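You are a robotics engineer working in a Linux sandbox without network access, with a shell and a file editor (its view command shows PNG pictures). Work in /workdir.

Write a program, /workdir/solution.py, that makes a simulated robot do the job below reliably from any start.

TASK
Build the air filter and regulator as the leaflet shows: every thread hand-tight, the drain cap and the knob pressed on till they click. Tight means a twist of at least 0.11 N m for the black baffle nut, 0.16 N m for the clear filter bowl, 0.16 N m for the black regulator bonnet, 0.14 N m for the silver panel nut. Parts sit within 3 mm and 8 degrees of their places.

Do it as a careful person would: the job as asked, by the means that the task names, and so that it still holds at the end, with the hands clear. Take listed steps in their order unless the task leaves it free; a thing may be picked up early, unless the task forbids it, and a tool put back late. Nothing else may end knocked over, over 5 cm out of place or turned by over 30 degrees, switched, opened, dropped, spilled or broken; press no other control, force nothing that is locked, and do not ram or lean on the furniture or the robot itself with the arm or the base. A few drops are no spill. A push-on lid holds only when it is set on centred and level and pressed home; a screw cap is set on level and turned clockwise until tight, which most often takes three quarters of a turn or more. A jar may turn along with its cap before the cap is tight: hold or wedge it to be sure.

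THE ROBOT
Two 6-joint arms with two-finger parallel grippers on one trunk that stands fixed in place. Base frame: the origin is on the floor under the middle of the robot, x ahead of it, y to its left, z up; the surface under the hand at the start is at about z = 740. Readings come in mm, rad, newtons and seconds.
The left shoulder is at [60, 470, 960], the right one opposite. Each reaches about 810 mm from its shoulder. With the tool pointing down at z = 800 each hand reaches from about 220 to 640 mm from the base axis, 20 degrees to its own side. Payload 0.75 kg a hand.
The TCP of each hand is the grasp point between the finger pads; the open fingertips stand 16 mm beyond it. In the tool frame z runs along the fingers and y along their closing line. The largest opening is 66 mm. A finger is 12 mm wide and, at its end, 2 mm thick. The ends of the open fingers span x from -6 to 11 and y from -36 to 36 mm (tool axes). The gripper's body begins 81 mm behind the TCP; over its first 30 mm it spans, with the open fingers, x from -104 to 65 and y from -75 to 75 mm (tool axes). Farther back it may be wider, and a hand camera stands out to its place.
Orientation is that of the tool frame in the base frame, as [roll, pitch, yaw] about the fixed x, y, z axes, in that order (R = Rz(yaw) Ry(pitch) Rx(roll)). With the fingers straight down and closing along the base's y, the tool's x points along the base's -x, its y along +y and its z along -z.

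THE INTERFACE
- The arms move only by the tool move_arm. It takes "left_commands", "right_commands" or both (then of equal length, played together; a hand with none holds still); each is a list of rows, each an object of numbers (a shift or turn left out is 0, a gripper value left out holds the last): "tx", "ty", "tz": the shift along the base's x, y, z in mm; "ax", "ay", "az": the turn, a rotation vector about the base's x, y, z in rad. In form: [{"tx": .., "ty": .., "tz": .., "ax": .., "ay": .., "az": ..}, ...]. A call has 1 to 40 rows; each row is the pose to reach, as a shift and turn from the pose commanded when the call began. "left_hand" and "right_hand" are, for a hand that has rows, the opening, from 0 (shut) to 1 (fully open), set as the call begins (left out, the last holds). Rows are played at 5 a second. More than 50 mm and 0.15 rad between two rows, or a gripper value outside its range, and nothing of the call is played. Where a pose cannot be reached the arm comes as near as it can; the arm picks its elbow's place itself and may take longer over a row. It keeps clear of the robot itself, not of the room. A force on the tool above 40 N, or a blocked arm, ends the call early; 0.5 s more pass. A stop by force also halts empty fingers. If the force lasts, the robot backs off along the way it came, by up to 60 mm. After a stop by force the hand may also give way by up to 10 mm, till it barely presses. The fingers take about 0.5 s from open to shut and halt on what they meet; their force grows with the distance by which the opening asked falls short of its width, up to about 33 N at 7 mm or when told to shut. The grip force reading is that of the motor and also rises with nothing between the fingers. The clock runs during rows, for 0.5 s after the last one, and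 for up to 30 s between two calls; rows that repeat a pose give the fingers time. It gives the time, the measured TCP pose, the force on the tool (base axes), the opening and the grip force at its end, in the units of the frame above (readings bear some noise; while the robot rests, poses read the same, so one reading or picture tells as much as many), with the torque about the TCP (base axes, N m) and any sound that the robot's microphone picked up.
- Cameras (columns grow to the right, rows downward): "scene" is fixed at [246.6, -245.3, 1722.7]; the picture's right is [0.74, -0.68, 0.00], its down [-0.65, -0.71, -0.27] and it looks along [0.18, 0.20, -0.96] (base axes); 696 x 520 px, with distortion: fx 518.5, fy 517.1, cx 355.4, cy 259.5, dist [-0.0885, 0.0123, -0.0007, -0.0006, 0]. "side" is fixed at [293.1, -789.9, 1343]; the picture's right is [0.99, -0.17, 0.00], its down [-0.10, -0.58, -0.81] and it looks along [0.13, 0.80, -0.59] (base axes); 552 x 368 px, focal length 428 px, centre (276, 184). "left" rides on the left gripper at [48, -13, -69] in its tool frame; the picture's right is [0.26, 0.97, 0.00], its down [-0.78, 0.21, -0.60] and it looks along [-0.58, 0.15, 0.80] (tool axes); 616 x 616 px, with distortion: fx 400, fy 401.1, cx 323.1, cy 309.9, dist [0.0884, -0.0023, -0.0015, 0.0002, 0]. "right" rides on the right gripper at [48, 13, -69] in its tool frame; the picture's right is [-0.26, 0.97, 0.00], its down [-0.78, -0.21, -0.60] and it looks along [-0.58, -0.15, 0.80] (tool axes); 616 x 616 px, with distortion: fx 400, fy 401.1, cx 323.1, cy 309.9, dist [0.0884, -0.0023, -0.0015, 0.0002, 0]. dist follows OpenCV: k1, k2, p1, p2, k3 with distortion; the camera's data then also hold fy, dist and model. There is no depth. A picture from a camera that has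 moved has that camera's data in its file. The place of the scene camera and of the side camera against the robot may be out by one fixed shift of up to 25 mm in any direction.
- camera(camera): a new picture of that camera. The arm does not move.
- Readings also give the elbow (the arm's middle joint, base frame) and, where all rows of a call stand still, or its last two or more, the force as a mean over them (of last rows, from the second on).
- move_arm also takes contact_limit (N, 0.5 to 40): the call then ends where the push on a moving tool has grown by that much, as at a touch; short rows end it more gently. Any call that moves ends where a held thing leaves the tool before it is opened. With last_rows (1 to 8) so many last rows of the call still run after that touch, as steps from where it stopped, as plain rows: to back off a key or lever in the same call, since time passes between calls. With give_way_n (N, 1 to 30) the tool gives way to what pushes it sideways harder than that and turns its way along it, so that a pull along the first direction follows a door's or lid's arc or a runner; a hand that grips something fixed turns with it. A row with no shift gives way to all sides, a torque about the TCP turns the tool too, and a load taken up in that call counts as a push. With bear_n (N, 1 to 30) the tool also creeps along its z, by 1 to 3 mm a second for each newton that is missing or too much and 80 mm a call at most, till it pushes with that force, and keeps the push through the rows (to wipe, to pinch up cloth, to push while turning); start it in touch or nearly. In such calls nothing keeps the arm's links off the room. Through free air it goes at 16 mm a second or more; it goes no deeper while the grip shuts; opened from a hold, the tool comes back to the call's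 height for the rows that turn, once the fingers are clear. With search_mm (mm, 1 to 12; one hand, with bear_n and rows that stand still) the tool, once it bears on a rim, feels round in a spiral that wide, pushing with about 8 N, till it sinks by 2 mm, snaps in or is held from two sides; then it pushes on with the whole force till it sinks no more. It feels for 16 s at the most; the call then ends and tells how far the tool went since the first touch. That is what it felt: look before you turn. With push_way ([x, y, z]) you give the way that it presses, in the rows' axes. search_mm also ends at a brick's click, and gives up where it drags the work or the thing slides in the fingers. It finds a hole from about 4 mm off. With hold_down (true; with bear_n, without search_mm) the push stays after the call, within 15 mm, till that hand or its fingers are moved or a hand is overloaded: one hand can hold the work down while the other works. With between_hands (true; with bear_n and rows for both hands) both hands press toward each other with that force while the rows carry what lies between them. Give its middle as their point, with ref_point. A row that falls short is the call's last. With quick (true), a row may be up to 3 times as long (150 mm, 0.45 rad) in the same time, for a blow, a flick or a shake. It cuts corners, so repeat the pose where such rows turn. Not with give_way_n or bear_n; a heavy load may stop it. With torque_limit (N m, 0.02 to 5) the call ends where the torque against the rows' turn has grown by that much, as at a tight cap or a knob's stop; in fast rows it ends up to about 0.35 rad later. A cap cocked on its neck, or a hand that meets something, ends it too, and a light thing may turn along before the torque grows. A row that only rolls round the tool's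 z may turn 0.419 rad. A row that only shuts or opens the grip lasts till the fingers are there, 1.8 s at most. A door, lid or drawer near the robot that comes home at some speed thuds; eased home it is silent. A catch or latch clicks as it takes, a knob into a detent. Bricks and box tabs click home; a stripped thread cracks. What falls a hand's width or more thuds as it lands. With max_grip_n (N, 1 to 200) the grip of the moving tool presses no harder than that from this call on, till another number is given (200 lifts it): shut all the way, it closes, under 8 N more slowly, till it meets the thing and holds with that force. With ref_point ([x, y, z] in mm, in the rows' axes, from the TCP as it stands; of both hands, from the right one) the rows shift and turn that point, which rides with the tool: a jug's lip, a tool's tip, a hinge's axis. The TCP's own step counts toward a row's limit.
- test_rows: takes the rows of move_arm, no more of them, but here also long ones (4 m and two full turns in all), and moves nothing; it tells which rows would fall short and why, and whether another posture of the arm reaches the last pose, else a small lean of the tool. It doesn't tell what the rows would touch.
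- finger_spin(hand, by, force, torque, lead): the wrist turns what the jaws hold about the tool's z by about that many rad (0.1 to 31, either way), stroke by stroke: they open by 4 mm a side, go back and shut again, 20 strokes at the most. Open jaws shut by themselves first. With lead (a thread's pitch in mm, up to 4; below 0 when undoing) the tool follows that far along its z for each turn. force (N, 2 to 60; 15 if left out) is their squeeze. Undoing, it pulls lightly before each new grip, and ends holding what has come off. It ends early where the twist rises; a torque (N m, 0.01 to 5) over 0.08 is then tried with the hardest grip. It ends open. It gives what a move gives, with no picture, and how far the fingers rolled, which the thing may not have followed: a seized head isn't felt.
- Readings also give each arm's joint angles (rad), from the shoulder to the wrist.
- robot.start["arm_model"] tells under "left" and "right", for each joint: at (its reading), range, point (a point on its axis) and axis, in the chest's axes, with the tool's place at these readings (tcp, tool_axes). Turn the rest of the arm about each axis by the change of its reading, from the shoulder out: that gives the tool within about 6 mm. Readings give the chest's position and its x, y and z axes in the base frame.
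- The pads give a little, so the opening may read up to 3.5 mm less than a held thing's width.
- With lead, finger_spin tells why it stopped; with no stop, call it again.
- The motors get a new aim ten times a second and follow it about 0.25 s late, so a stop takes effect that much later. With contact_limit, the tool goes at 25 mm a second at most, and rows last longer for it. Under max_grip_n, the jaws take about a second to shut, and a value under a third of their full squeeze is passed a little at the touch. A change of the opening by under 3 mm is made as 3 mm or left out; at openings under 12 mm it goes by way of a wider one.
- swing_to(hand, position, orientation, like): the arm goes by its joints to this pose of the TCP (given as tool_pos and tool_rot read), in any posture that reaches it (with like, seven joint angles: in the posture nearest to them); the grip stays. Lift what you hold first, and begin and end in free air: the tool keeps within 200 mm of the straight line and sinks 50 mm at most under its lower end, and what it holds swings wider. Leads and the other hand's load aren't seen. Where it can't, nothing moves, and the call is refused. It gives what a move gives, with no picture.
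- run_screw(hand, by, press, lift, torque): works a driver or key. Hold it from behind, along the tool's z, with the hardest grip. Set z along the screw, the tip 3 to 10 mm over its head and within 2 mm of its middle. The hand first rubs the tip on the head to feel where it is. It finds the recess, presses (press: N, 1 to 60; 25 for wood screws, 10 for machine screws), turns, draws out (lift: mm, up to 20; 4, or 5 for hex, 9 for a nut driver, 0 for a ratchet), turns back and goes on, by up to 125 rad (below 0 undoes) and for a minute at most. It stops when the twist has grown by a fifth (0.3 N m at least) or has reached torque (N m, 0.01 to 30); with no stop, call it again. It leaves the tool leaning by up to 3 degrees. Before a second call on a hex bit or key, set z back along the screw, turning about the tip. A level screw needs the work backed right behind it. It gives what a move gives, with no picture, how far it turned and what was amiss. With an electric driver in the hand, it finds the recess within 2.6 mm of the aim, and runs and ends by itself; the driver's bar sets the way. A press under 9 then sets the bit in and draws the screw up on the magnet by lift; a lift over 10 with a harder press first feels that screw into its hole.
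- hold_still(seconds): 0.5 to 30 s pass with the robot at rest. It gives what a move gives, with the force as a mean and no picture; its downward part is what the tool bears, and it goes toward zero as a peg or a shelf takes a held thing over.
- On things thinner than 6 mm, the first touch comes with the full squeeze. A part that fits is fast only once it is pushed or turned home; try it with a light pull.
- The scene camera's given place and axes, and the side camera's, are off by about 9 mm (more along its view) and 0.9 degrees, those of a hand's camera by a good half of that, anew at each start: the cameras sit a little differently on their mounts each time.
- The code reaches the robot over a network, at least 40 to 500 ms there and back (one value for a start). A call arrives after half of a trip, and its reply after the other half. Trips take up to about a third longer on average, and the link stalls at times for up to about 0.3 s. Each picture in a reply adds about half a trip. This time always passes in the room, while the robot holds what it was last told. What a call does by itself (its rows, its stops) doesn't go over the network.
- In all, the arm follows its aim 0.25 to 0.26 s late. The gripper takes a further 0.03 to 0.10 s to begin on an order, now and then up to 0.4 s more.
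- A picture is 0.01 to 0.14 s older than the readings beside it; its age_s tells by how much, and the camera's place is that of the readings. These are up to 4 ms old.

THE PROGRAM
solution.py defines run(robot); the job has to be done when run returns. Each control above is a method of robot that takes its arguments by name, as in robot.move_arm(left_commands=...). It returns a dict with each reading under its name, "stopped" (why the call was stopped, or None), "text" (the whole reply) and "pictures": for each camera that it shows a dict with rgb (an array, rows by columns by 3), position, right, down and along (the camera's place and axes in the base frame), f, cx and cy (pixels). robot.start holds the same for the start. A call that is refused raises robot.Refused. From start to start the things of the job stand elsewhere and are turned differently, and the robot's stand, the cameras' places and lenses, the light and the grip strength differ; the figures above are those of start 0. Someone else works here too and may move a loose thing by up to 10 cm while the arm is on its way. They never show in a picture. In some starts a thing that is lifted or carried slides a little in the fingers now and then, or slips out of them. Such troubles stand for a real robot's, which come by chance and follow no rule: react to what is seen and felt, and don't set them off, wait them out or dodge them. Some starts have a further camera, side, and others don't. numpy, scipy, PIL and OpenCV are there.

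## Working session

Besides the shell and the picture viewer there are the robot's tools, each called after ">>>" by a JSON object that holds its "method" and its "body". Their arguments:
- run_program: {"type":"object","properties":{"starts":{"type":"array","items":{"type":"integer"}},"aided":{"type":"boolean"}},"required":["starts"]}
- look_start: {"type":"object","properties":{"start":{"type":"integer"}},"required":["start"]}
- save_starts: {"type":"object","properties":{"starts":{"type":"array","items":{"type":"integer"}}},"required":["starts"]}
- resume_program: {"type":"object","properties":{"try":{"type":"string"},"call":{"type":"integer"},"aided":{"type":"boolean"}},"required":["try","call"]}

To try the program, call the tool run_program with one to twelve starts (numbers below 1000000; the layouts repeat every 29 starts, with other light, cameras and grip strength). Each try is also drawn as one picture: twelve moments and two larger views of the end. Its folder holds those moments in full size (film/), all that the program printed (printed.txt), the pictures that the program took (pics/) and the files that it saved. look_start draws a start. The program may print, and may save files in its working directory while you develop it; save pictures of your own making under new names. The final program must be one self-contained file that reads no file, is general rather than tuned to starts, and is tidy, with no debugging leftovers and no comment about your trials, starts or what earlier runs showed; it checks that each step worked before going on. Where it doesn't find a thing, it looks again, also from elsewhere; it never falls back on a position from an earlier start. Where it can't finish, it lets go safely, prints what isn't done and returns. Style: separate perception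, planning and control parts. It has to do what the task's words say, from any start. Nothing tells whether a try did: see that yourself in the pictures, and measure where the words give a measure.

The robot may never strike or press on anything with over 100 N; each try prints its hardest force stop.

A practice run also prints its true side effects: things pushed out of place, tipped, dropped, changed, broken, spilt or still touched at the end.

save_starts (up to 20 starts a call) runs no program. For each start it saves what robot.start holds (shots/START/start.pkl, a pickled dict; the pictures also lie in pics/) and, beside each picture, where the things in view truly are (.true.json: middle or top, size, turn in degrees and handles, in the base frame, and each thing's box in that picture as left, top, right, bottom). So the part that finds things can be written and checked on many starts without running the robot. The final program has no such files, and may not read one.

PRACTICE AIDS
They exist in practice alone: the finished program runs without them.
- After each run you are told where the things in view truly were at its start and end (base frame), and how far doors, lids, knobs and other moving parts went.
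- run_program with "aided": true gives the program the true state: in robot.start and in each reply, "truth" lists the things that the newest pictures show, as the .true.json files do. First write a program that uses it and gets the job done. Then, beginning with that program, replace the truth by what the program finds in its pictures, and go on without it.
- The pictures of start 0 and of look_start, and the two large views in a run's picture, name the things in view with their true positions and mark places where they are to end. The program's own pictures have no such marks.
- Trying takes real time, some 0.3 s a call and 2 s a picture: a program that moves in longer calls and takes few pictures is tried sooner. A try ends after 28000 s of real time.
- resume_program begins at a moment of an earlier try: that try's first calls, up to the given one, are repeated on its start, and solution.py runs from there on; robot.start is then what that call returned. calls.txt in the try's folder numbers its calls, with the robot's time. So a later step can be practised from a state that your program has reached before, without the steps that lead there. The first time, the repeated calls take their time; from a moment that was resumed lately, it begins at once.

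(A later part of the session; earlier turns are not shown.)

```bash
cd /workdir && cat src/30_belief.py src/35_catalog.py src/40_scene.py
```

```text
# =====================================================================================
# Perception: what is believed about the arms, their cameras and the things of the job.
# All are links of one tree whose small errors share a Gaussian; each sighting narrows it.
# =====================================================================================

def cross_matrix(v):
    return np.array([[0, -v[2], v[1]], [v[2], 0, -v[0]], [-v[1], v[0], 0]])


class Belief:
    def __init__(self):
        self.links = []
        self.covariance = np.zeros((0, 0))

    def enter(self, link):
        self.links.append(link)
        self.covariance = np.pad(self.covariance, (0, 6))
        return slice(len(self.covariance) - 6, len(self.covariance))

    def relation(self, viewer, link):
        """How the errors move a link as seen from another, in that one's axes."""
        pose = link.pose
        jacobian = link.jacobian(pose[:3, 3]) - viewer.jacobian(pose[:3, 3])
        return np.kron(np.eye(2), viewer.pose[:3, :3].T) @ jacobian

    def doubt(self, viewer, link):
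        jacobian = self.relation(viewer, link)
        return jacobian @ self.covariance @ jacobian.T

    def absorb(self, viewer, link, sighting):
        total = np.zeros(len(self.covariance))
        for _ in range(3):
            jacobian = self.relation(viewer, link)
            shared = self.covariance @ jacobian.T
            gain = shared @ np.linalg.inv(np.eye(6) + sighting.information @ jacobian @ shared)
            miss = difference(sighting.pose, link.seen_from(viewer)) + jacobian @ total
            step = gain @ (sighting.information @ miss + sighting.pull) - total
            for other in self.links:
                other.correct(step[other.slot])
            total += step
        self.covariance -= gain @ sighting.information @ shared.T
        self.covariance = (self.covariance + self.covariance.T) / 2


class Link:
    """A frame at an offset from its parent, give or take a spread in its own axes."""

    def __init__(self, belief, parent=None, offset=None, spread=0.0, shapes=()):
        self.belief, self.shapes = belief, shapes
        self.slot = belief.enter(self)
        self.put(parent, np.eye(4) if offset is None else offset, spread)

    def put(self, parent, offset, spread):
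        """Forgets what was known of this link and begins anew."""
        self.parent, self.offset, self.correction = parent, offset, np.eye(4)
        self.fade(0.0, spread)

    def fade(self, kept, spread):
        """Keeps a share of the present error and draws the rest anew."""
        covariance = self.belief.covariance
        covariance[self.slot] *= kept
        covariance[:, self.slot] *= kept
        self.loosen(np.sqrt(1 - kept ** 2) * np.asarray(spread))
        self.correction = nudged(np.eye(4), kept * difference(self.correction, np.eye(4)))

    def loosen(self, spread):
        self.belief.covariance[self.slot, self.slot] += np.eye(6) * np.square(spread)

    def hang_on(self, parent):
        """Goes over to another parent, staying where it is and as sure of it as before."""
        pose, covariance = self.pose, self.belief.covariance
        rows = (np.kron(np.eye(2), pose[:3, :3].T)
                @ (self.jacobian(pose[:3, 3]) - parent.jacobian(pose[:3, 3])))
        covariance[self.slot] = rows @ covariance
        covariance[:, self.slot] = covariance @ rows.T
        self.parent, self.offset, self.correction = parent, inverse(parent.pose) @ pose, np.eye(4)

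    def correct(self, step):
        self.correction = self.correction @ frame(step[:3], turn(step[3:]))

    @property
    def pose(self):
        own = self.offset @ self.correction
        return own if self.parent is None else self.parent.pose @ own

    def seen_from(self, viewer):
        return inverse(viewer.pose) @ self.pose

    def jacobian(self, point):
        """How the errors shift and turn a point that rides on this link."""
        jacobian = np.zeros((6, len(self.belief.covariance)))
        link = self
        while link is not None:
            pose = link.pose
            axes = pose[:3, :3]
            jacobian[:, link.slot] = np.block([[axes, cross_matrix(pose[:3, 3] - point) @ axes],
                                               [np.zeros((3, 3)), axes]])
            link = link.parent
        return jacobian


class HandModel:
    """Where a hand and its camera truly are, given what the motors read."""

    STAND_SPREAD = (5, 5, 4, 0.006, 0.006, 0)
    JOINT_SPREADS = [(0, 0, 0, 0.002, 0.002, 0.035), (0, 0, 0, 0.003, 0.035, 0),
                     (0, 0.5, 1, 0.003, 0.035, 0.003), (0.5, 0.5, 1, 0.003, 0, 0.035),
                     (0, 0, 0, 0.003, 0.035, 0), (0, 0, 0, 0.003, 0, 0.035),
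                     (3, 3, 3, 0.01, 0.01, 0)]
    DRIFT = np.repeat([0.5, 0.002], 3)
    JITTER = np.repeat([0.25, 0.001], 3)
    MOUNT_SPREAD = (3.5, 3.5, 6, 0.008, 0.008, 0.008)

    def __init__(self, belief, hand, start):
        self.hand, self.read = hand, read_pose(start, hand)
        self.chain = [Link(belief, None, None, self.STAND_SPREAD)]
        for spread in self.JOINT_SPREADS:
            self.chain.append(Link(belief, self.chain[-1], None, spread))
        self.drift = Link(belief, self.chain[-1], None, self.DRIFT)
        self.tool = Link(belief, self.drift, None, self.JITTER)
        self.pinch = Link(belief, self.tool)
        mount = inverse(self.read) @ Picture(start["pictures"][hand]).given_pose
        self.camera = Link(belief, self.tool, mount, self.MOUNT_SPREAD)
        self.follow(start)

    def steps(self, angles):
        shoulder, *rest = joint_steps(self.hand, angles)
        return [frame(SHOULDER[self.hand]), frame(rotation=shoulder[..., :3, :3]), *rest]

    def follow(self, reply):
        read = read_pose(reply, self.hand)
        moved = np.linalg.norm(difference(read, self.read) * np.repeat([1, 200], 3))
        if moved > 0:
            self.drift.fade(np.exp(-moved / 150), self.DRIFT)
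            self.tool.fade(0.0, self.JITTER)
        self.read, self.angles = read, joints_for(self.hand, read)
        for link, step in zip(self.chain, self.steps(self.angles)):
            link.offset = step
        self.opening = float(reply[self.hand + "_grip_width"])
        self.tool.shapes = finger_shapes(round(self.opening, 1))

    def truly_at(self, angles):
        steps = [step @ link.correction for step, link in zip(self.steps(angles), self.chain)]
        return reduce(np.matmul, steps) @ self.drift.correction

    def angles_for(self, tool):
        """The joint readings at which the tool truly has this pose, or each of these."""
        read = tool @ inverse(self.truly_at(self.angles)) @ self.read
        for _ in range(4):
            angles = joints_for(self.hand, read)
            read = tool_at(self.hand, angles) @ inverse(self.truly_at(angles)) @ tool
        return joints_for(self.hand, read)


# =====================================================================================
# The things of the job. The body's frame lies between its two axes, under its plate.
# A part's frame lies in the middle of its bottom, as the leaflet shows it.
# =====================================================================================

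TABLE_TOP, MAT_TOP, BODY_LEVEL = 740.0, 752.0, 754.1
STUD_TOP = 116.2
FILTER, REGULATOR = np.array([0.0, 48.0, 0.0]), np.array([0.0, -48.0, 0.0])
MAT = Block((-185.0, -328.0, -13.3), (104.7, 330.2, -2.1), 0.7)
WORK_AREA = Block((-240, -560, -60), (300, 414, -14.1), 0)
BOSS = [(21.45, 48.2, 0), (21.45, 60.5, 0), (20.05, 62.2, 1)]
BODY_SHAPES = [
    MAT,
    Block((-49.7, -94.7, 0), (49.7, 94.7, 11.95), 0.7),
    Block((-32.05, 15.9, 12.4), (32.05, 80.1, 48.25), 4.15),
    Block((-32.05, -80.1, 12.4), (32.05, -15.9, 48.25), 4.15),
    Block((-19.9, -20, 15.4), (19.9, 20, 42.75), 3.4),
    Turned(BOSS + [(2.85, 62.2, 0), (2.85, 115.2, 0), (1.85, 116.2, 1), (0, 116.2, 0)], frame(FILTER)),
    Turned(BOSS + [(8, 62.2, 0), (7, 60.9, 1), (7, 50, 0), (0, 50, 0)], frame(REGULATOR)),
    Turned([(15.7, 32, 1), (15.7, 40.8, 0), (14.6, 40.8, 1), (0, 40.8, 0)],
           frame(REGULATOR + 31.4 * UP, about_y(-np.pi / 2))),
    prism([(11.5 * np.cos(a), 30 + 11.5 * np.sin(a)) for a in np.arange(6) * np.pi / 3], -90, 90),
]
STANDS = [Turned([(radius, -2, 0), (radius, top, 0), (0, top, 0)], frame((x, y, 0)))
          for x, y, radius, top in [(-145, 135, 20.4, 5), (-145, -135, 4.5, 7), (-145, -210, 8.5, 5),
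                                    (-60, -210, 7.5, 7), (*FILTER[:2], 6, STUD_TOP)]]
STANDS += [Block((-177, 129.5, -2), (-113, 140.5, 4), 0)]
LEAFLET = [Block((180 + 0.6 * low, -220, -14), (420, 220, low + 30), 0) for low in range(-14, 250, 30)]
ROOM_SHAPES = [Block((-500, -2000, 0), (2000, 2000, TABLE_TOP), 0), Block((-500, -800, 0), (180, 800, 845), 0)]


@dataclass
class Hold:
    """Where a part is pinched."""
    height: float
    width: float
    depth: float         # behind the fingertips
    aside: float = 0.0   # from the part's axis, for a ring that is taken by its wall


@dataclass(eq=False)
class Kind:
    name: str
    axis: np.ndarray     # of the filter or of the regulator
    entry: float         # height of its bottom where it first meets what guides it
    seat: float          # height of its bottom when it is home
    squeeze: float
    holds: list
    profile: list
    twist: float = 0.0   # that makes its thread tight
    clicks: bool = False
    drop: float = 0.0    # how far above its seat it is let go

    def __post_init__(self):
        self.shape = Turned(self.profile)
        self.radius, self.height = self.shape.profile.max(0)


KINDS = [
    Kind("small valve spring", REGULATOR, 62.2, 50, 8, [Hold(18, 12.3, 2)],
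         [(4.7, 0, 0), (5.55, 0, 0), (6.15, 0.6, 1), (6.15, 21.4, 1), (5.55, 22, 0), (5.2, 22, 0),
          (4.7, 21.4, 1), (4.7, 0, 0)]),
    Kind("red bowl seal", FILTER, 62.2, 48.2, 10, [Hold(3.5, 3, 1, 23.5), Hold(3.5, 3, 1, -23.5)],
         [(22.1, 1, 1), (23.1, 0, 0), (24.1, 0, 1), (25.1, 1, 1), (25.1, 4.2, 1), (24.1, 5.2, 0),
          (23.1, 5.2, 0), (22.1, 4.2, 1), (22.1, 1, 0)], drop=14),
    Kind("brass poppet", REGULATOR, 72, 63.5, 8, [Hold(13, 15, 2)],
         [(0, 0, 0), (3.9, 0, 1), (3.9, 8.5, 0), (7.5, 8.5, 1), (7.5, 15, 1), (7.5, 17.2, 1),
          (2.4, 17.2, 1), (2.4, 29.4, 1), (1.8, 30, 0), (0, 30, 0)]),
    Kind("white swirl vane", FILTER, 116.2, 62.2, 8, [Hold(6.5, 33, 2)],
         [(3.65, 0, 0), (16.55, 0, 1), (16.55, 11.8, 1), (15.05, 11.8, 1), (8.9, 11.8, 1),
          (3.65, 11.8, 1), (3.65, 0, 0)]),
    Kind("white valve seat", REGULATOR, 93.5, 62.2, 8, [Hold(12, 28.2, 3)],
         [(2.95, 0, 0), (14.1, 0, 1), (14.1, 22.1, 1), (13.2, 23, 1), (2.95, 23, 1), (2.95, 0, 0)]),
    Kind("bronze filter element", FILTER, 116.2, 74.2, 8, [Hold(17, 26, 4)],
         [(3.6, 0, 0), (12, 0, 1), (13, 1, 1), (13, 31.2, 1), (12, 32.2, 1), (4.6, 32.2, 0),
          (3.6, 31.2, 1), (3.6, 0, 0)]),
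    Kind("black diaphragm", REGULATOR, 93.5, 85.2, 8, [Hold(8.5, 13.8, 1.5)],
         [(0, 0, 0), (19.35, 0, 1), (19.35, 1.5, 1), (15, 1.5, 1), (15, 3, 1), (6.9, 3, 1),
          (6.9, 12.6, 1), (5.45, 14, 1), (0, 14, 0)]),
    Kind("black baffle nut", FILTER, 116.2, 106.2, 15, [Hold(8.5, 22.1, 2)],
         [(3.3, 0, 0), (17.05, 0, 1), (17.05, 2.5, 1), (11.05, 2.5, 1), (11.05, 14.5, 1),
          (3.3, 14.5, 1), (3.3, 0, 0)], twist=0.11),
    Kind("green main spring", REGULATOR, 100, 89, 8, [Hold(20, 21.6, 4)],
         [(7.75, 0, 0), (9.8, 0, 0), (10.8, 1.2, 1), (10.8, 30.7, 1), (9.5, 32, 0), (8.75, 32, 0),
          (7.75, 30.7, 1), (7.75, 0, 0)]),
    Kind("steel spring button", REGULATOR, 121, 115, 8, [Hold(11, 22.1, 1.5)],
         [(0, 0, 0), (7, 0, 0), (7, 6.2, 0), (11.05, 6.2, 1), (11.05, 14.3, 1), (10.05, 15.3, 1),
          (3, 15.3, 1), (0, 13.3, 0)]),
    Kind("black regulator bonnet", REGULATOR, 130, 48.2, 25, [Hold(40, 51.2, 8), Hold(76, 30.4, 6)],
         [(0, 45, 0), (22.5, 45, 0), (22.5, 0, 1), (25.6, 0, 1), (25.6, 48.5, 1), (20, 52.6, 1),
          (15.5, 52.6, 0), (15.5, 63, 0), (15.2, 63, 0), (15.2, 87.5, 1), (13.7, 89, 1), (0, 89, 0)],
         twist=0.16),
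    Kind("clear filter bowl", FILTER, 121, 53, 15, [Hold(58, 50.2, 6)],
         [(0, 0, 0), (25.1, 0, 1), (25.1, 7.4, 1), (25.1, 70, 0), (22.7, 77.2, 0), (13.8, 83.8, 0),
          (4.45, 85.7, 1), (4.45, 95, 1), (3.45, 96, 1), (1.5, 96, 1), (0, 96, 0)], twist=0.16),
    Kind("silver panel nut", REGULATOR, 137.2, 101, 15, [Hold(5.5, 46.4, 1)],
         [(16.3, 0, 1), (23.2, 0, 1), (23.2, 8.8, 1), (22.35, 9.6, 1), (17.15, 9.6, 1),
          (16.3, 8.8, 1), (16.3, 0, 0)], twist=0.14),
    Kind("black bowl guard", FILTER, 135, 48.2, 10, [Hold(54, 56.8, 3)],
         [(25.85, 0, 1), (28.4, 0, 1), (28.4, 60, 1), (25.85, 60, 1), (25.85, 0, 0)]),
    Kind("blue adjusting knob", REGULATOR, 137.2, 115, 15, [Hold(17, 42.4, 4)],
         [(0, 0, 0), (21.1, 0, 1), (21.1, 28, 1), (19, 31, 1), (0, 31, 0)], clicks=True),
    Kind("orange drain cap", FILTER, 149, 139, 15, [Hold(8, 17.4, 2)],
         [(0, 0, 0), (8.6, 0, 1), (8.6, 14, 1), (7.6, 15, 1), (0, 15, 0)], clicks=True),
]


# =====================================================================================
# Perception: the scene, kept up to date from the hand cameras' pictures
# =====================================================================================

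class Part(Link):
    def __init__(self, belief, kind):
        super().__init__(belief, shapes=[kind.shape])
        self.kind, self.known = kind, False

    @property
    def middle(self):
        return apply(self.pose, UP * self.kind.height / 2)

    @property
    def reach(self):
        return np.hypot(self.kind.radius, self.kind.height / 2)


class Scene:
    def __init__(self, start):
        self.belief = Belief()
        self.room = Link(self.belief)
        self.hands = {hand: HandModel(self.belief, hand, start) for hand in HANDS}
        self.body = Link(self.belief, shapes=BODY_SHAPES)
        self.parts = [Part(self.belief, kind) for kind in KINDS]

    def follow(self, reply):
        for model in self.hands.values():
            model.follow(reply)

    def seat_of(self, kind, height=None):
        return self.body.pose @ frame(kind.axis + UP * (kind.seat if height is None else height))

    def blockers(self, hand, link):
        """What may stand between a hand's camera and a link."""
        camera = self.hands[hand].camera
        back, blockers = inverse(camera.pose), []
        for part in self.parts:
            if part.known and part is not link:
                if isinstance(link, Part):
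                    here, there = apply(back, [link.middle, part.middle])
                    span = (link.reach + 15) / np.linalg.norm(here) + part.reach / np.linalg.norm(there)
                    if angle_between(here, there) > 1.1 * span:
                        continue
                blockers.append((part.kind.shape, back @ part.pose))
        if link is not self.body:
            blockers += [(shape, back @ self.body.pose) for shape in BODY_SHAPES[1:]]
        for name, model in self.hands.items():
            shapes = model.tool.shapes + (GRIPPER_SHAPES[name] if name != hand else [])
            blockers += [(shape, back @ model.tool.pose) for shape in shapes]
        return blockers

    def fit(self, hand, picture, link):
        camera = self.hands[hand].camera
        fit = EdgeFit(picture, link.shapes, self.blockers(hand, link))
        return fit.best(link.seen_from(camera), self.belief.doubt(camera, link))

    def sight(self, hand, picture, link, support=0.5):
        """Takes in where a picture shows a link, if it does so clearly."""
        sighting = self.fit(hand, picture, link)
        if sighting is None or sighting.support < support or sighting.surprise > 30:
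            return None
        self.belief.absorb(self.hands[hand].camera, link, sighting)
        return sighting

    def sight_fingers(self, hand, picture):
        """Finds how a camera sits on its hand."""
        model = self.hands[hand]
        sighting = EdgeFit(picture, model.tool.shapes, hides_itself=False).best(
            model.tool.seen_from(model.camera), self.belief.doubt(model.camera, model.tool))
        if sighting is None or sighting.support < 0.88:
            return False
        self.belief.absorb(model.camera, model.tool, sighting)
        return True

    def pinched(self, hand, part, point):
        """The fingers have shut on a part: they centre it, and it may have swung between them."""
        model = self.hands[hand]
        pose = part.seen_from(model.tool)
        axis = unit(pose[:3, 2] * [1, 0, 1])
        height = (point - pose[:3, 3]) @ pose[:3, 2]
        middle = apply(pose, UP * height) * [1, 0, 1]
        model.pinch.put(model.tool, frame(middle), (1.0, 0.5, 1.0, 0.02, 0.05, 0.02))
        part.put(model.pinch, frame(point * [0, 1, 0] - axis * height,
                                    turn_between(pose[:3, 2], axis) @ pose[:3, :3]), 0)

    def sight_body_from_afar(self, picture):
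        """Finds the body in a fixed camera's picture, as well as that camera's place is known."""
        back = inverse(picture.given_pose)
        axes = np.kron(np.eye(2), back[:3, :3])
        doubt = axes @ np.diag(np.square([60, 70, 12, 0.015, 0.015, 0.04])) @ axes.T
        fits = [EdgeFit(picture, BODY_SHAPES).best(back @ frame((500, y, BODY_LEVEL)), doubt)
                for y in (0, -100, 100)]
        best = max(filter(None, fits), key=lambda fit: fit.support, default=None)
        if best is None or best.support < 0.45:
            return False
        pose = picture.given_pose @ best.pose
        level = frame((*pose[:2, 3], BODY_LEVEL), about_z(np.arctan2(pose[1, 0], pose[0, 0])))
        self.body.put(None, level, (20, 20, 0.3, 0.001, 0.001, 0.02))
        return True
```

```bash
cd /workdir && cat src/45_finding.py src/50_planning.py src/60_control.py
```

```text
# =====================================================================================
# Perception: finding the parts that lie about. What differs from the bare mat and table is
# matched with each part's silhouette in the ways it can rest, then with its edges and colour.
# Colours are logarithms of red, green and blue, less those of the mat.
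# =====================================================================================

WOOD = np.array([0.27, -0.04, -0.35])


def paint(canvas, picture, shapes, pose, origin=(0, 0)):
    """Adds the silhouette of shapes that have this pose before the camera."""
    for lump in (lump for shape in shapes for lump in shape.lumps):
        points = apply(pose, lump)
        points = points[points[:, 2] > 4]
        if len(points) > 2:
            pixels = np.clip(picture.project(points) - origin, -3000, 3000)
            cv2.fillConvexPoly(canvas, cv2.convexHull(np.rint(pixels * 8).astype(np.int32)), 1, shift=3)
    return canvas


def grown(mask, pixels):
    return cv2.dilate(mask.astype(np.uint8), cv2.getStructuringElement(cv2.MORPH_ELLIPSE, (2 * pixels + 1,) * 2)) > 0


def within(block, points):
    return ((points > block.low) & (points < block.high))[..., :2].all(-1)


class Clutter:
    """What a hand's picture shows besides the mat, the table and all that is known."""

    def __init__(self, scene, hand, picture):
        self.picture, self.camera = picture, scene.hands[hand].camera.pose
        self.body = inverse(self.camera) @ scene.body.pose
        size = picture.rgb.shape[:2]
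        eye = inverse(self.body)[:3, 3]
        rays = (picture.rays(np.indices(size)[::-1].reshape(2, -1).T) @ self.body[:3, :3]).reshape(*size, 3)
        on_mat, on_table = (eye + rays * (eye[2] - top) / np.maximum(-rays[..., 2:], 1e-3)
                            for top in (MAT.high[2], WORK_AREA.high[2]))
        mat, wood = within(MAT, on_mat), within(WORK_AREA, on_table)
        wood &= ~mat & ~within(MAT, on_table)
        self.scale = picture.focal[0] / (eye[2] - MAT.high[2])

        known = paint(np.zeros(size, np.uint8), picture, LEAFLET, self.body)
        paint(known, picture, BODY_SHAPES[1:] + STANDS[1:], self.body)
        for name, model in scene.hands.items():
            paint(known, picture, model.tool.shapes + (GRIPPER_SHAPES[name] if name != hand else []),
                  inverse(self.camera) @ model.tool.pose)
        self.open = ~grown(known, 4) & (mat | wood)
        margin = int(1.5 + 1.5 * self.scale)
        near_mat, near_wood = ~grown(~mat, margin), ~grown(~wood, margin)

        self.colour = np.log(cv2.GaussianBlur(picture.rgb.astype(np.float32), (0, 0), 0.8) + 6)
        self.colour -= self.light(near_mat & self.open, near_wood & self.open)
        as_mat, as_wood = self.oddness(self.colour, 0.055), self.oddness(self.colour - WOOD, 0.11)
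        self.odd = np.where(near_mat, as_mat, np.where(near_wood, as_wood, np.minimum(as_mat, as_wood)))

    @staticmethod
    def oddness(change, tint):
        """Over 1 where a change of colour is more than shade or grain can make."""
        brighter = change.mean(-1)
        hue = np.linalg.norm(change - brighter[..., None], axis=-1)
        return np.hypot(hue / (tint + 0.12 * np.abs(brighter)), brighter / np.where(brighter > 0, 0.27, 0.85))

    def light(self, mat, wood):
        """The colour that the mat would have at each pixel."""
        bare = np.where(wood[..., None], self.colour - WOOD, self.colour).astype(np.float32)[::4, ::4]
        ground = (mat | wood)[::4, ::4]
        overall = light = np.median(bare[ground], axis=0) if ground.any() else np.zeros(3)
        for tint, span in ((0.16, 40), (0.1, 18), (0.07, 12)):
            weight = (ground & (self.oddness(bare - light, tint) < 1.0)).astype(np.float32)
            blur = partial(cv2.GaussianBlur, ksize=(0, 0), sigmaX=span * self.scale / 4)
            light = (blur(bare * weight[..., None]) + 0.01 * light) / (blur(weight) + 0.01)[..., None]
        return cv2.resize(light.astype(np.float32), self.colour.shape[1::-1])


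# =====================================================================================
# Planning: where the gripper has room, and how a part gets from where it is to its seat
# =====================================================================================

TILTS = np.radians(np.arange(-150, 151, 5))
SPINS = np.radians(np.arange(0, 360, 10))


class Obstacles:
    """The room, the body and the known parts, as upright columns."""

    def __init__(self, scene, without=None):
        things = [(ROOM_SHAPES, np.eye(4)), (BODY_SHAPES + STANDS + LEAFLET, scene.body.pose)]
        things += [(part.shapes, part.pose) for part in scene.parts if part.known and part is not without]
        self.columns = np.array([column for shapes, pose in things for shape in shapes
                                 for column in shape.columns(pose)], np.float32)

    @staticmethod
    def beside(columns, points):
        x, y, heading, length, width, rounding, _ = columns.T
        dx, dy = points[..., :1] - x, points[..., 1:2] - y
        along = np.abs(dx * np.cos(heading) + dy * np.sin(heading)) - length + rounding
        across = np.abs(dy * np.cos(heading) - dx * np.sin(heading)) - width + rounding
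        return np.hypot(np.maximum(along, 0), np.maximum(across, 0)) - rounding

    def distance(self, points):
        """How far each point is from the nearest column, up to 30 mm."""
        points, nearest = points.astype(np.float32), np.full(points.shape[:-1], 30, np.float32)
        middle = points.reshape(-1, 3).mean(0)
        spread = np.linalg.norm(points[..., :2] - middle[:2], axis=-1).max()
        for column in self.columns[self.beside(self.columns, middle) < spread + 30]:
            low = points[..., 2] < column[6] + 30
            beside, above = self.beside(column, points[low])[:, 0], points[low][:, 2] - column[6]
            nearest[low] = np.minimum(nearest[low], np.where(
                beside > 0, np.hypot(beside, np.maximum(above, 0)), above))
        return nearest

    def level(self, points, radius):
        """The top of whatever stands within the radius of each point."""
        return np.where(self.beside(self.columns, points) < radius, self.columns[:, 6], 0).max(-1)


@lru_cache(maxsize=None)
def gripper_skin(hand, opening):
    """Points on the gripper, and how much room each wants."""
    fingers = [shape.skin(9) for shape in finger_shapes(opening)]
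    points = np.vstack(fingers + [shape.skin(14) for shape in GRIPPER_SHAPES[hand]])
    points = points[points[:, 2] > -150]
    return points, np.clip(0.06 * (17 - points[:, 2]), 0.2, 5)


def crowding(obstacles, hand, opening, tools):
    """The cost of having the gripper in each of these poses."""
    points, wanted = gripper_skin(hand, round(opening))
    room = obstacles.distance(points @ np.swapaxes(tools[:, :3, :3], 1, 2) + tools[:, None, :3, 3]) - wanted
    tips = points[:, 2] > 10
    cost = 2 * np.exp(-room[:, ~tips].min(1) / 4) + np.exp(-room[:, tips].min(1) / 1.5)
    return np.where(room.min(1) > 0, cost, np.inf)


def strain(angles):
    """The cost of an arm's posture: it is least sure when stretched, or with its wrist wound up."""
    cost = (6 * np.maximum(1.1 - angles[..., 2], 0) ** 2 + 4 * np.maximum(0.5 - angles[..., 4], 0) ** 2
            + 0.05 * (angles[..., 3] ** 2 + angles[..., 5] ** 2))
    return np.where(joint_room(angles) > 0, cost, np.inf)


@dataclass
class Grasp:
    """The pinch lies on the part's axis. The tool leans from that axis by the tilt, toward the spin."""
    hand: str
    hold: Hold
    tilt: float
    spin: float

    @property
    def opening(self):
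        return min(self.hold.width + (10 if self.hold.aside else 14), FULL_OPENING)

    @property
    def pinch(self):
        return np.array([6.2 if self.hold.aside else 3.3, self.hold.aside, 17 - self.hold.depth])

    @property
    def tool(self):
        """In the part's frame."""
        return frame(UP * self.hold.height, tool_axes(self.spin, self.tilt)) @ frame(-self.pinch)


class Access:
    """How well a part in some pose can be taken or left: costs and best spins by hand, hold and tilt."""

    def __init__(self, scene, obstacles, kind, pose, lift=40.0, tilts=(-3, 3)):
        self.kind, self.pose = kind, pose
        self.costs = np.full((len(HANDS), len(kind.holds), len(TILTS), len(SPINS)), np.inf)
        tilt, spin = np.meshgrid(TILTS, SPINS, indexing="ij")
        for (i, hand), (j, hold) in product(enumerate(HANDS), enumerate(kind.holds)):
            grasps = Grasp(hand, hold, tilt, spin)
            tools = pose @ grasps.tool
            lean, slope = np.arccos(np.clip(-tools[..., 2, 2], -1, 1)), np.abs(tools[..., 2, 1])
            fit = (lean < 1.1) & (slope < 0.35) & (tilt > tilts[0]) & (tilt < tilts[1])
            tools = tools[fit]
            angles_for = scene.hands[hand].angles_for
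            cost = (np.maximum(strain(angles_for(tools)), strain(angles_for(shifted(tools, lift * UP))))
                    + lean[fit] ** 2 + 10 * slope[fit] ** 2)
            open_ = np.isfinite(cost)
            if open_.any():
                cost[open_] += crowding(obstacles, hand, grasps.opening, tools[open_])
            self.costs[i, j][fit] = cost
        self.best = self.costs.min(-1)

    def grasp(self, index):
        hand, hold, tilt = index
        return Grasp(HANDS[hand], self.kind.holds[hold], TILTS[tilt], SPINS[self.costs[index].argmin()])


class Transfer:
    """One carry: the best way to take a part from one pose and leave it in another."""

    EFFORT = 1.5

    def __init__(self, source, goal):
        costs = source.best + goal.best
        index = np.unravel_index(costs.argmin(), costs.shape)
        self.cost = costs[index] + self.EFFORT
        self.take, self.leave, self.goal = source.grasp(index), goal.grasp(index), goal


def free_spots(scene, obstacles, radius, count):
    """Roomy places on the mat, well apart."""
    grid = np.array(list(product(np.arange(-160, 90, 12), np.arange(-270, 310, 12), [0])))
    grid = apply(scene.body.pose, grid[(grid > MAT.low + radius + 8)[:, :2].all(1)
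                                       & (grid < MAT.high - radius - 8)[:, :2].all(1)])
    grid[:, 2] = MAT_TOP
    standing = obstacles.columns[obstacles.columns[:, 6] > MAT_TOP + 2]
    room, spots = obstacles.beside(standing, grid).min(1), []
    while len(spots) < count and room.max() > radius + 12:
        spots.append(grid[room.argmax()])
        room[np.linalg.norm(grid - spots[-1], axis=1) < 70] = 0
    return spots


def plan_route(scene, part):
    """The carries that bring a part to its seat: at once, or by way of places on the mat."""
    kind, obstacles = part.kind, Obstacles(scene, without=part)
    access = partial(Access, scene, obstacles, kind)
    here = access(part.pose)
    seat = access(scene.seat_of(kind, kind.seat + kind.drop), lift=kind.entry - kind.seat + 15, tilts=(-0.01, 0.9))

    def cost(route):
        return sum(transfer.cost for transfer in route)

    routes = [[Transfer(here, seat)]]
    if cost(routes[0]) > 7:
        stands = [access(frame(spot)) for spot in free_spots(scene, obstacles, kind.radius, 7)]
        routes += [[Transfer(here, stand), Transfer(stand, seat)] for stand in stands]
        if min(map(cost, routes)) > 12:
            for spot, heading in product(free_spots(scene, obstacles, part.reach, 4), SPINS[::4]):
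                way = about_z(heading)[:, 0]
                bed = access(pointing(spot + UP * kind.radius - way * kind.height / 2, way))
                routes += [[Transfer(here, bed), Transfer(bed, stand), Transfer(stand, seat)] for stand in stands]
    route = min(routes, key=cost)
    return route if np.isfinite(cost(route)) else None


def cruise_height(scene, held):
    """The height of the tool at which it, and what it holds, pass over everything."""
    top = max([scene.body.pose[2, 3] + STUD_TOP] + [
        column[-1] for part in scene.parts if part.known and part is not held
        for column in part.kind.shape.columns(part.pose)])
    return top + 45 + (0 if held is None else np.linalg.norm(held.seen_from(held.parent)[:3, 3]))


def flight(model, goal, height):
    """Joint angles that take a tool straight up to the height, across, and straight down to the goal."""
    def climb(tool):
        rise = max(height - tool[2, 3], 0)
        return shifted(tool, np.outer(np.linspace(0, rise, int(rise / 25) + 2), UP))

    up, down = climb(model.tool.pose), climb(goal)[::-1]
    ends = model.angles_for(np.array([up[-1], down[0]]))
    across = model.truly_at(np.linspace(*ends, int(np.abs(ends[1] - ends[0]).max() / 0.12) + 2))
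    across[:, 2, 3] = np.maximum(across[:, 2, 3], np.linspace(*across[[0, -1], 2, 3], len(across)))
    poses = np.concatenate([up, across, down])
    moves = np.r_[False, np.abs(np.diff(poses, axis=0)).max((1, 2)) > 0.02]
    return np.clip(model.angles_for(poses[moves] if moves.any() else poses[-1:]), *JOINT_RANGE)


def plan_view(scene, hand, point, distance, elevation, heading=None):
    """A tool pose from which its camera sees a point above the fingers, as near to the wish as may be."""
    model, obstacles = scene.hands[hand], Obstacles(scene)
    outward = np.arctan2(*(point - SHOULDER[hand])[1::-1])
    wish = outward if heading is None else heading
    far, tilt, spin = (grid.ravel() for grid in np.meshgrid(
        distance * np.array([1, 1.15, 1.35, 1.7]), np.radians(np.arange(-25, 66, 5)),
        outward + np.radians(np.arange(-70, 71, 10))))
    camera = model.camera.seen_from(model.tool)
    sight = camera[:3, :3] @ unit([0, -0.36, 1])
    tools = frame(point, tool_axes(spin, tilt)) @ frame(-camera[:3, 3] - np.outer(far, sight))
    steepness = np.arcsin(-(tools[:, :3, :3] @ sight)[:, 2])
    cost = (0.3 * strain(model.angles_for(tools)) + 8 * (steepness - elevation) ** 2
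            + 2 * wrap(spin - wish) ** 2 + 3 * (far / distance - 1))
    order = np.argsort(cost)[:120]
    points, _ = gripper_skin(hand, round(FULL_OPENING))
    for index in order[np.isfinite(cost[order])]:
        if obstacles.distance(apply(tools[index], points)).min() > 22:
            return tools[index]
    return None


def parking(hand):
    return frame(SHOULDER[hand] + [230, 90 * SENSE[hand], 60], tool_axes(0.35 * SENSE[hand], 0.2))


def aligned(tool, part, goal):
    """Where a tool must be for a part, which now has this pose with it, to stand at the goal."""
    tool = swung(tool, part[:3, 3], turn_between(part[:3, 2], goal[:3, 2]))
    return shifted(tool, goal[:3, 3] - part[:3, 3])


# =====================================================================================
# Control: the arms
# =====================================================================================

class Setback(Exception):
    """A step did not go as planned."""


def usual_lags(angles):
    """How far each joint rests from its aim after falling, and after rising."""
    out = (UPPER_ARM * np.sin(angles[1] + ELBOW_BEND) + FOREARM * np.sin(angles[1] + angles[2])) / 1000
    return np.array([[3, 8 + 73 * out, 13.5, 3, 3.5, 3.2], [-2.4, -9 + 28 * out, 0, -3, -2.5, -3]]) / 1000


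class Arm:
    """Moves a hand to true poses. Each joint trails its aim by a lag that depends on the way
    it last moved, so the aim is led by that much, and the lags are learnt as it goes."""

    ROWS_PER_CALL = 20

    def __init__(self, robot, scene, hand):
        self.robot, self.scene, self.hand, self.model = robot, scene, hand, scene.hands[hand]
        self.learnt = np.zeros((2, 6))
        self.aim, self.reply, self.held = None, robot.start, None

    @property
    def pose(self):
        return self.model.tool.pose

    def take(self, reply):
        self.reply = reply
        self.scene.follow(reply)

    def look(self):
        return Picture(self.robot.camera(camera=self.hand)["pictures"][self.hand])

    def swing(self, angles):
        """Goes through free air to these angles, after which the aim is known exactly."""
        tool = tool_at(self.hand, angles)
        place = {"position": tool[:3, 3].round(1).tolist(),
                 "orientation": Rotation.from_matrix(tool[:3, :3]).as_euler("xyz").round(3).tolist()}
        self.take(self.robot.swing_to(hand=self.hand, like=np.insert(angles, 2, 0).tolist(), **place))
        rotation = Rotation.from_euler("xyz", place["orientation"]).as_matrix()
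        self.aim = joints_for(self.hand, frame(place["position"], rotation))

    def paced(self, aims, pace):
        """The aims with more in between, so that no row is too long."""
        rows, last = [], self.aim
        for aim in aims:
            for count in range(1, 200):
                between = np.linspace(last, aim, count + 1)
                tools = tool_at(self.hand, between)
                steps = np.array([difference(*pair) for pair in zip(tools[1:], tools)])
                if (np.linalg.norm(steps.reshape(-1, 2, 3), axis=2) < [pace, 0.14]).all():
                    break
            rows.extend(between[1:])
            last = aim
        return rows

    def play(self, aims, pace=45, **options):
        aims = self.paced(aims, pace)
        for first in range(0, len(aims), self.ROWS_PER_CALL):
            batch, origin = aims[first:first + self.ROWS_PER_CALL], tool_at(self.hand, self.aim)
            rows = [dict(zip(("tx", "ty", "tz", "ax", "ay", "az"),
                             difference(tool_at(self.hand, aim), origin).tolist())) for aim in batch]
            self.take(self.robot.move_arm(**{self.hand + "_commands": rows}, **options))
            self.aim = batch[-1]
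            if "commanded pose is now" in self.reply["text"]:
                self.aim = self.model.angles - usual_lags(self.model.angles).mean(0)
                raise Setback(self.reply["stopped"] or "the arm fell short")

    def follow(self, path, rest=2, pace=45, free=True):
        """Leads the joints along a path of angles."""
        last, joints = self.model.angles, np.arange(6)
        lag, rising, asked, aims = last - self.aim, np.zeros(6, int), np.zeros(6, bool), []
        for angles in path:
            moving = np.abs(angles - last) > 3e-4
            rising, asked = np.where(moving, angles > last, rising), asked | moving
            wanted = np.where(asked, (usual_lags(angles) + self.learnt)[rising, joints], lag)
            if np.abs(wanted - lag).max() > 0.012:
                aims.append(last - lag - 0.8 * (wanted - lag))
            lag, last = wanted, np.where(moving, angles, last)
            aims.append(last - lag)
        self.play(aims + aims[-1:] * rest, pace)
        if free and rest:
            self.learnt[rising, joints] += 0.25 * asked * np.clip(self.model.angles - last, -0.01, 0.01)

    def slide(self, goal, stride=20.0, **how):
        """Moves the tool in a straight line."""
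        start = self.pose
        step = difference(goal, start)
        count = int(max(np.linalg.norm(step[:3]) / stride, np.linalg.norm(step[3:]) / 0.12)) + 1
        line = np.array([nudged(start, step * share) for share in np.arange(1, count + 1) / count])
        self.follow(self.model.angles_for(line), **how)

    def fly(self, goal):
        self.follow(flight(self.model, goal, cruise_height(self.scene, self.held)))

    def park(self):
        if np.linalg.norm(self.pose[:3, 3] - parking(self.hand)[:3, 3]) > 40:
            self.fly(parking(self.hand))

    def set_fingers(self, opening, force=200):
        self.play([self.aim] * (7 if force < 200 else 3),
                  **{self.hand + "_hand": float(opening / FULL_OPENING), "max_grip_n": force})
```

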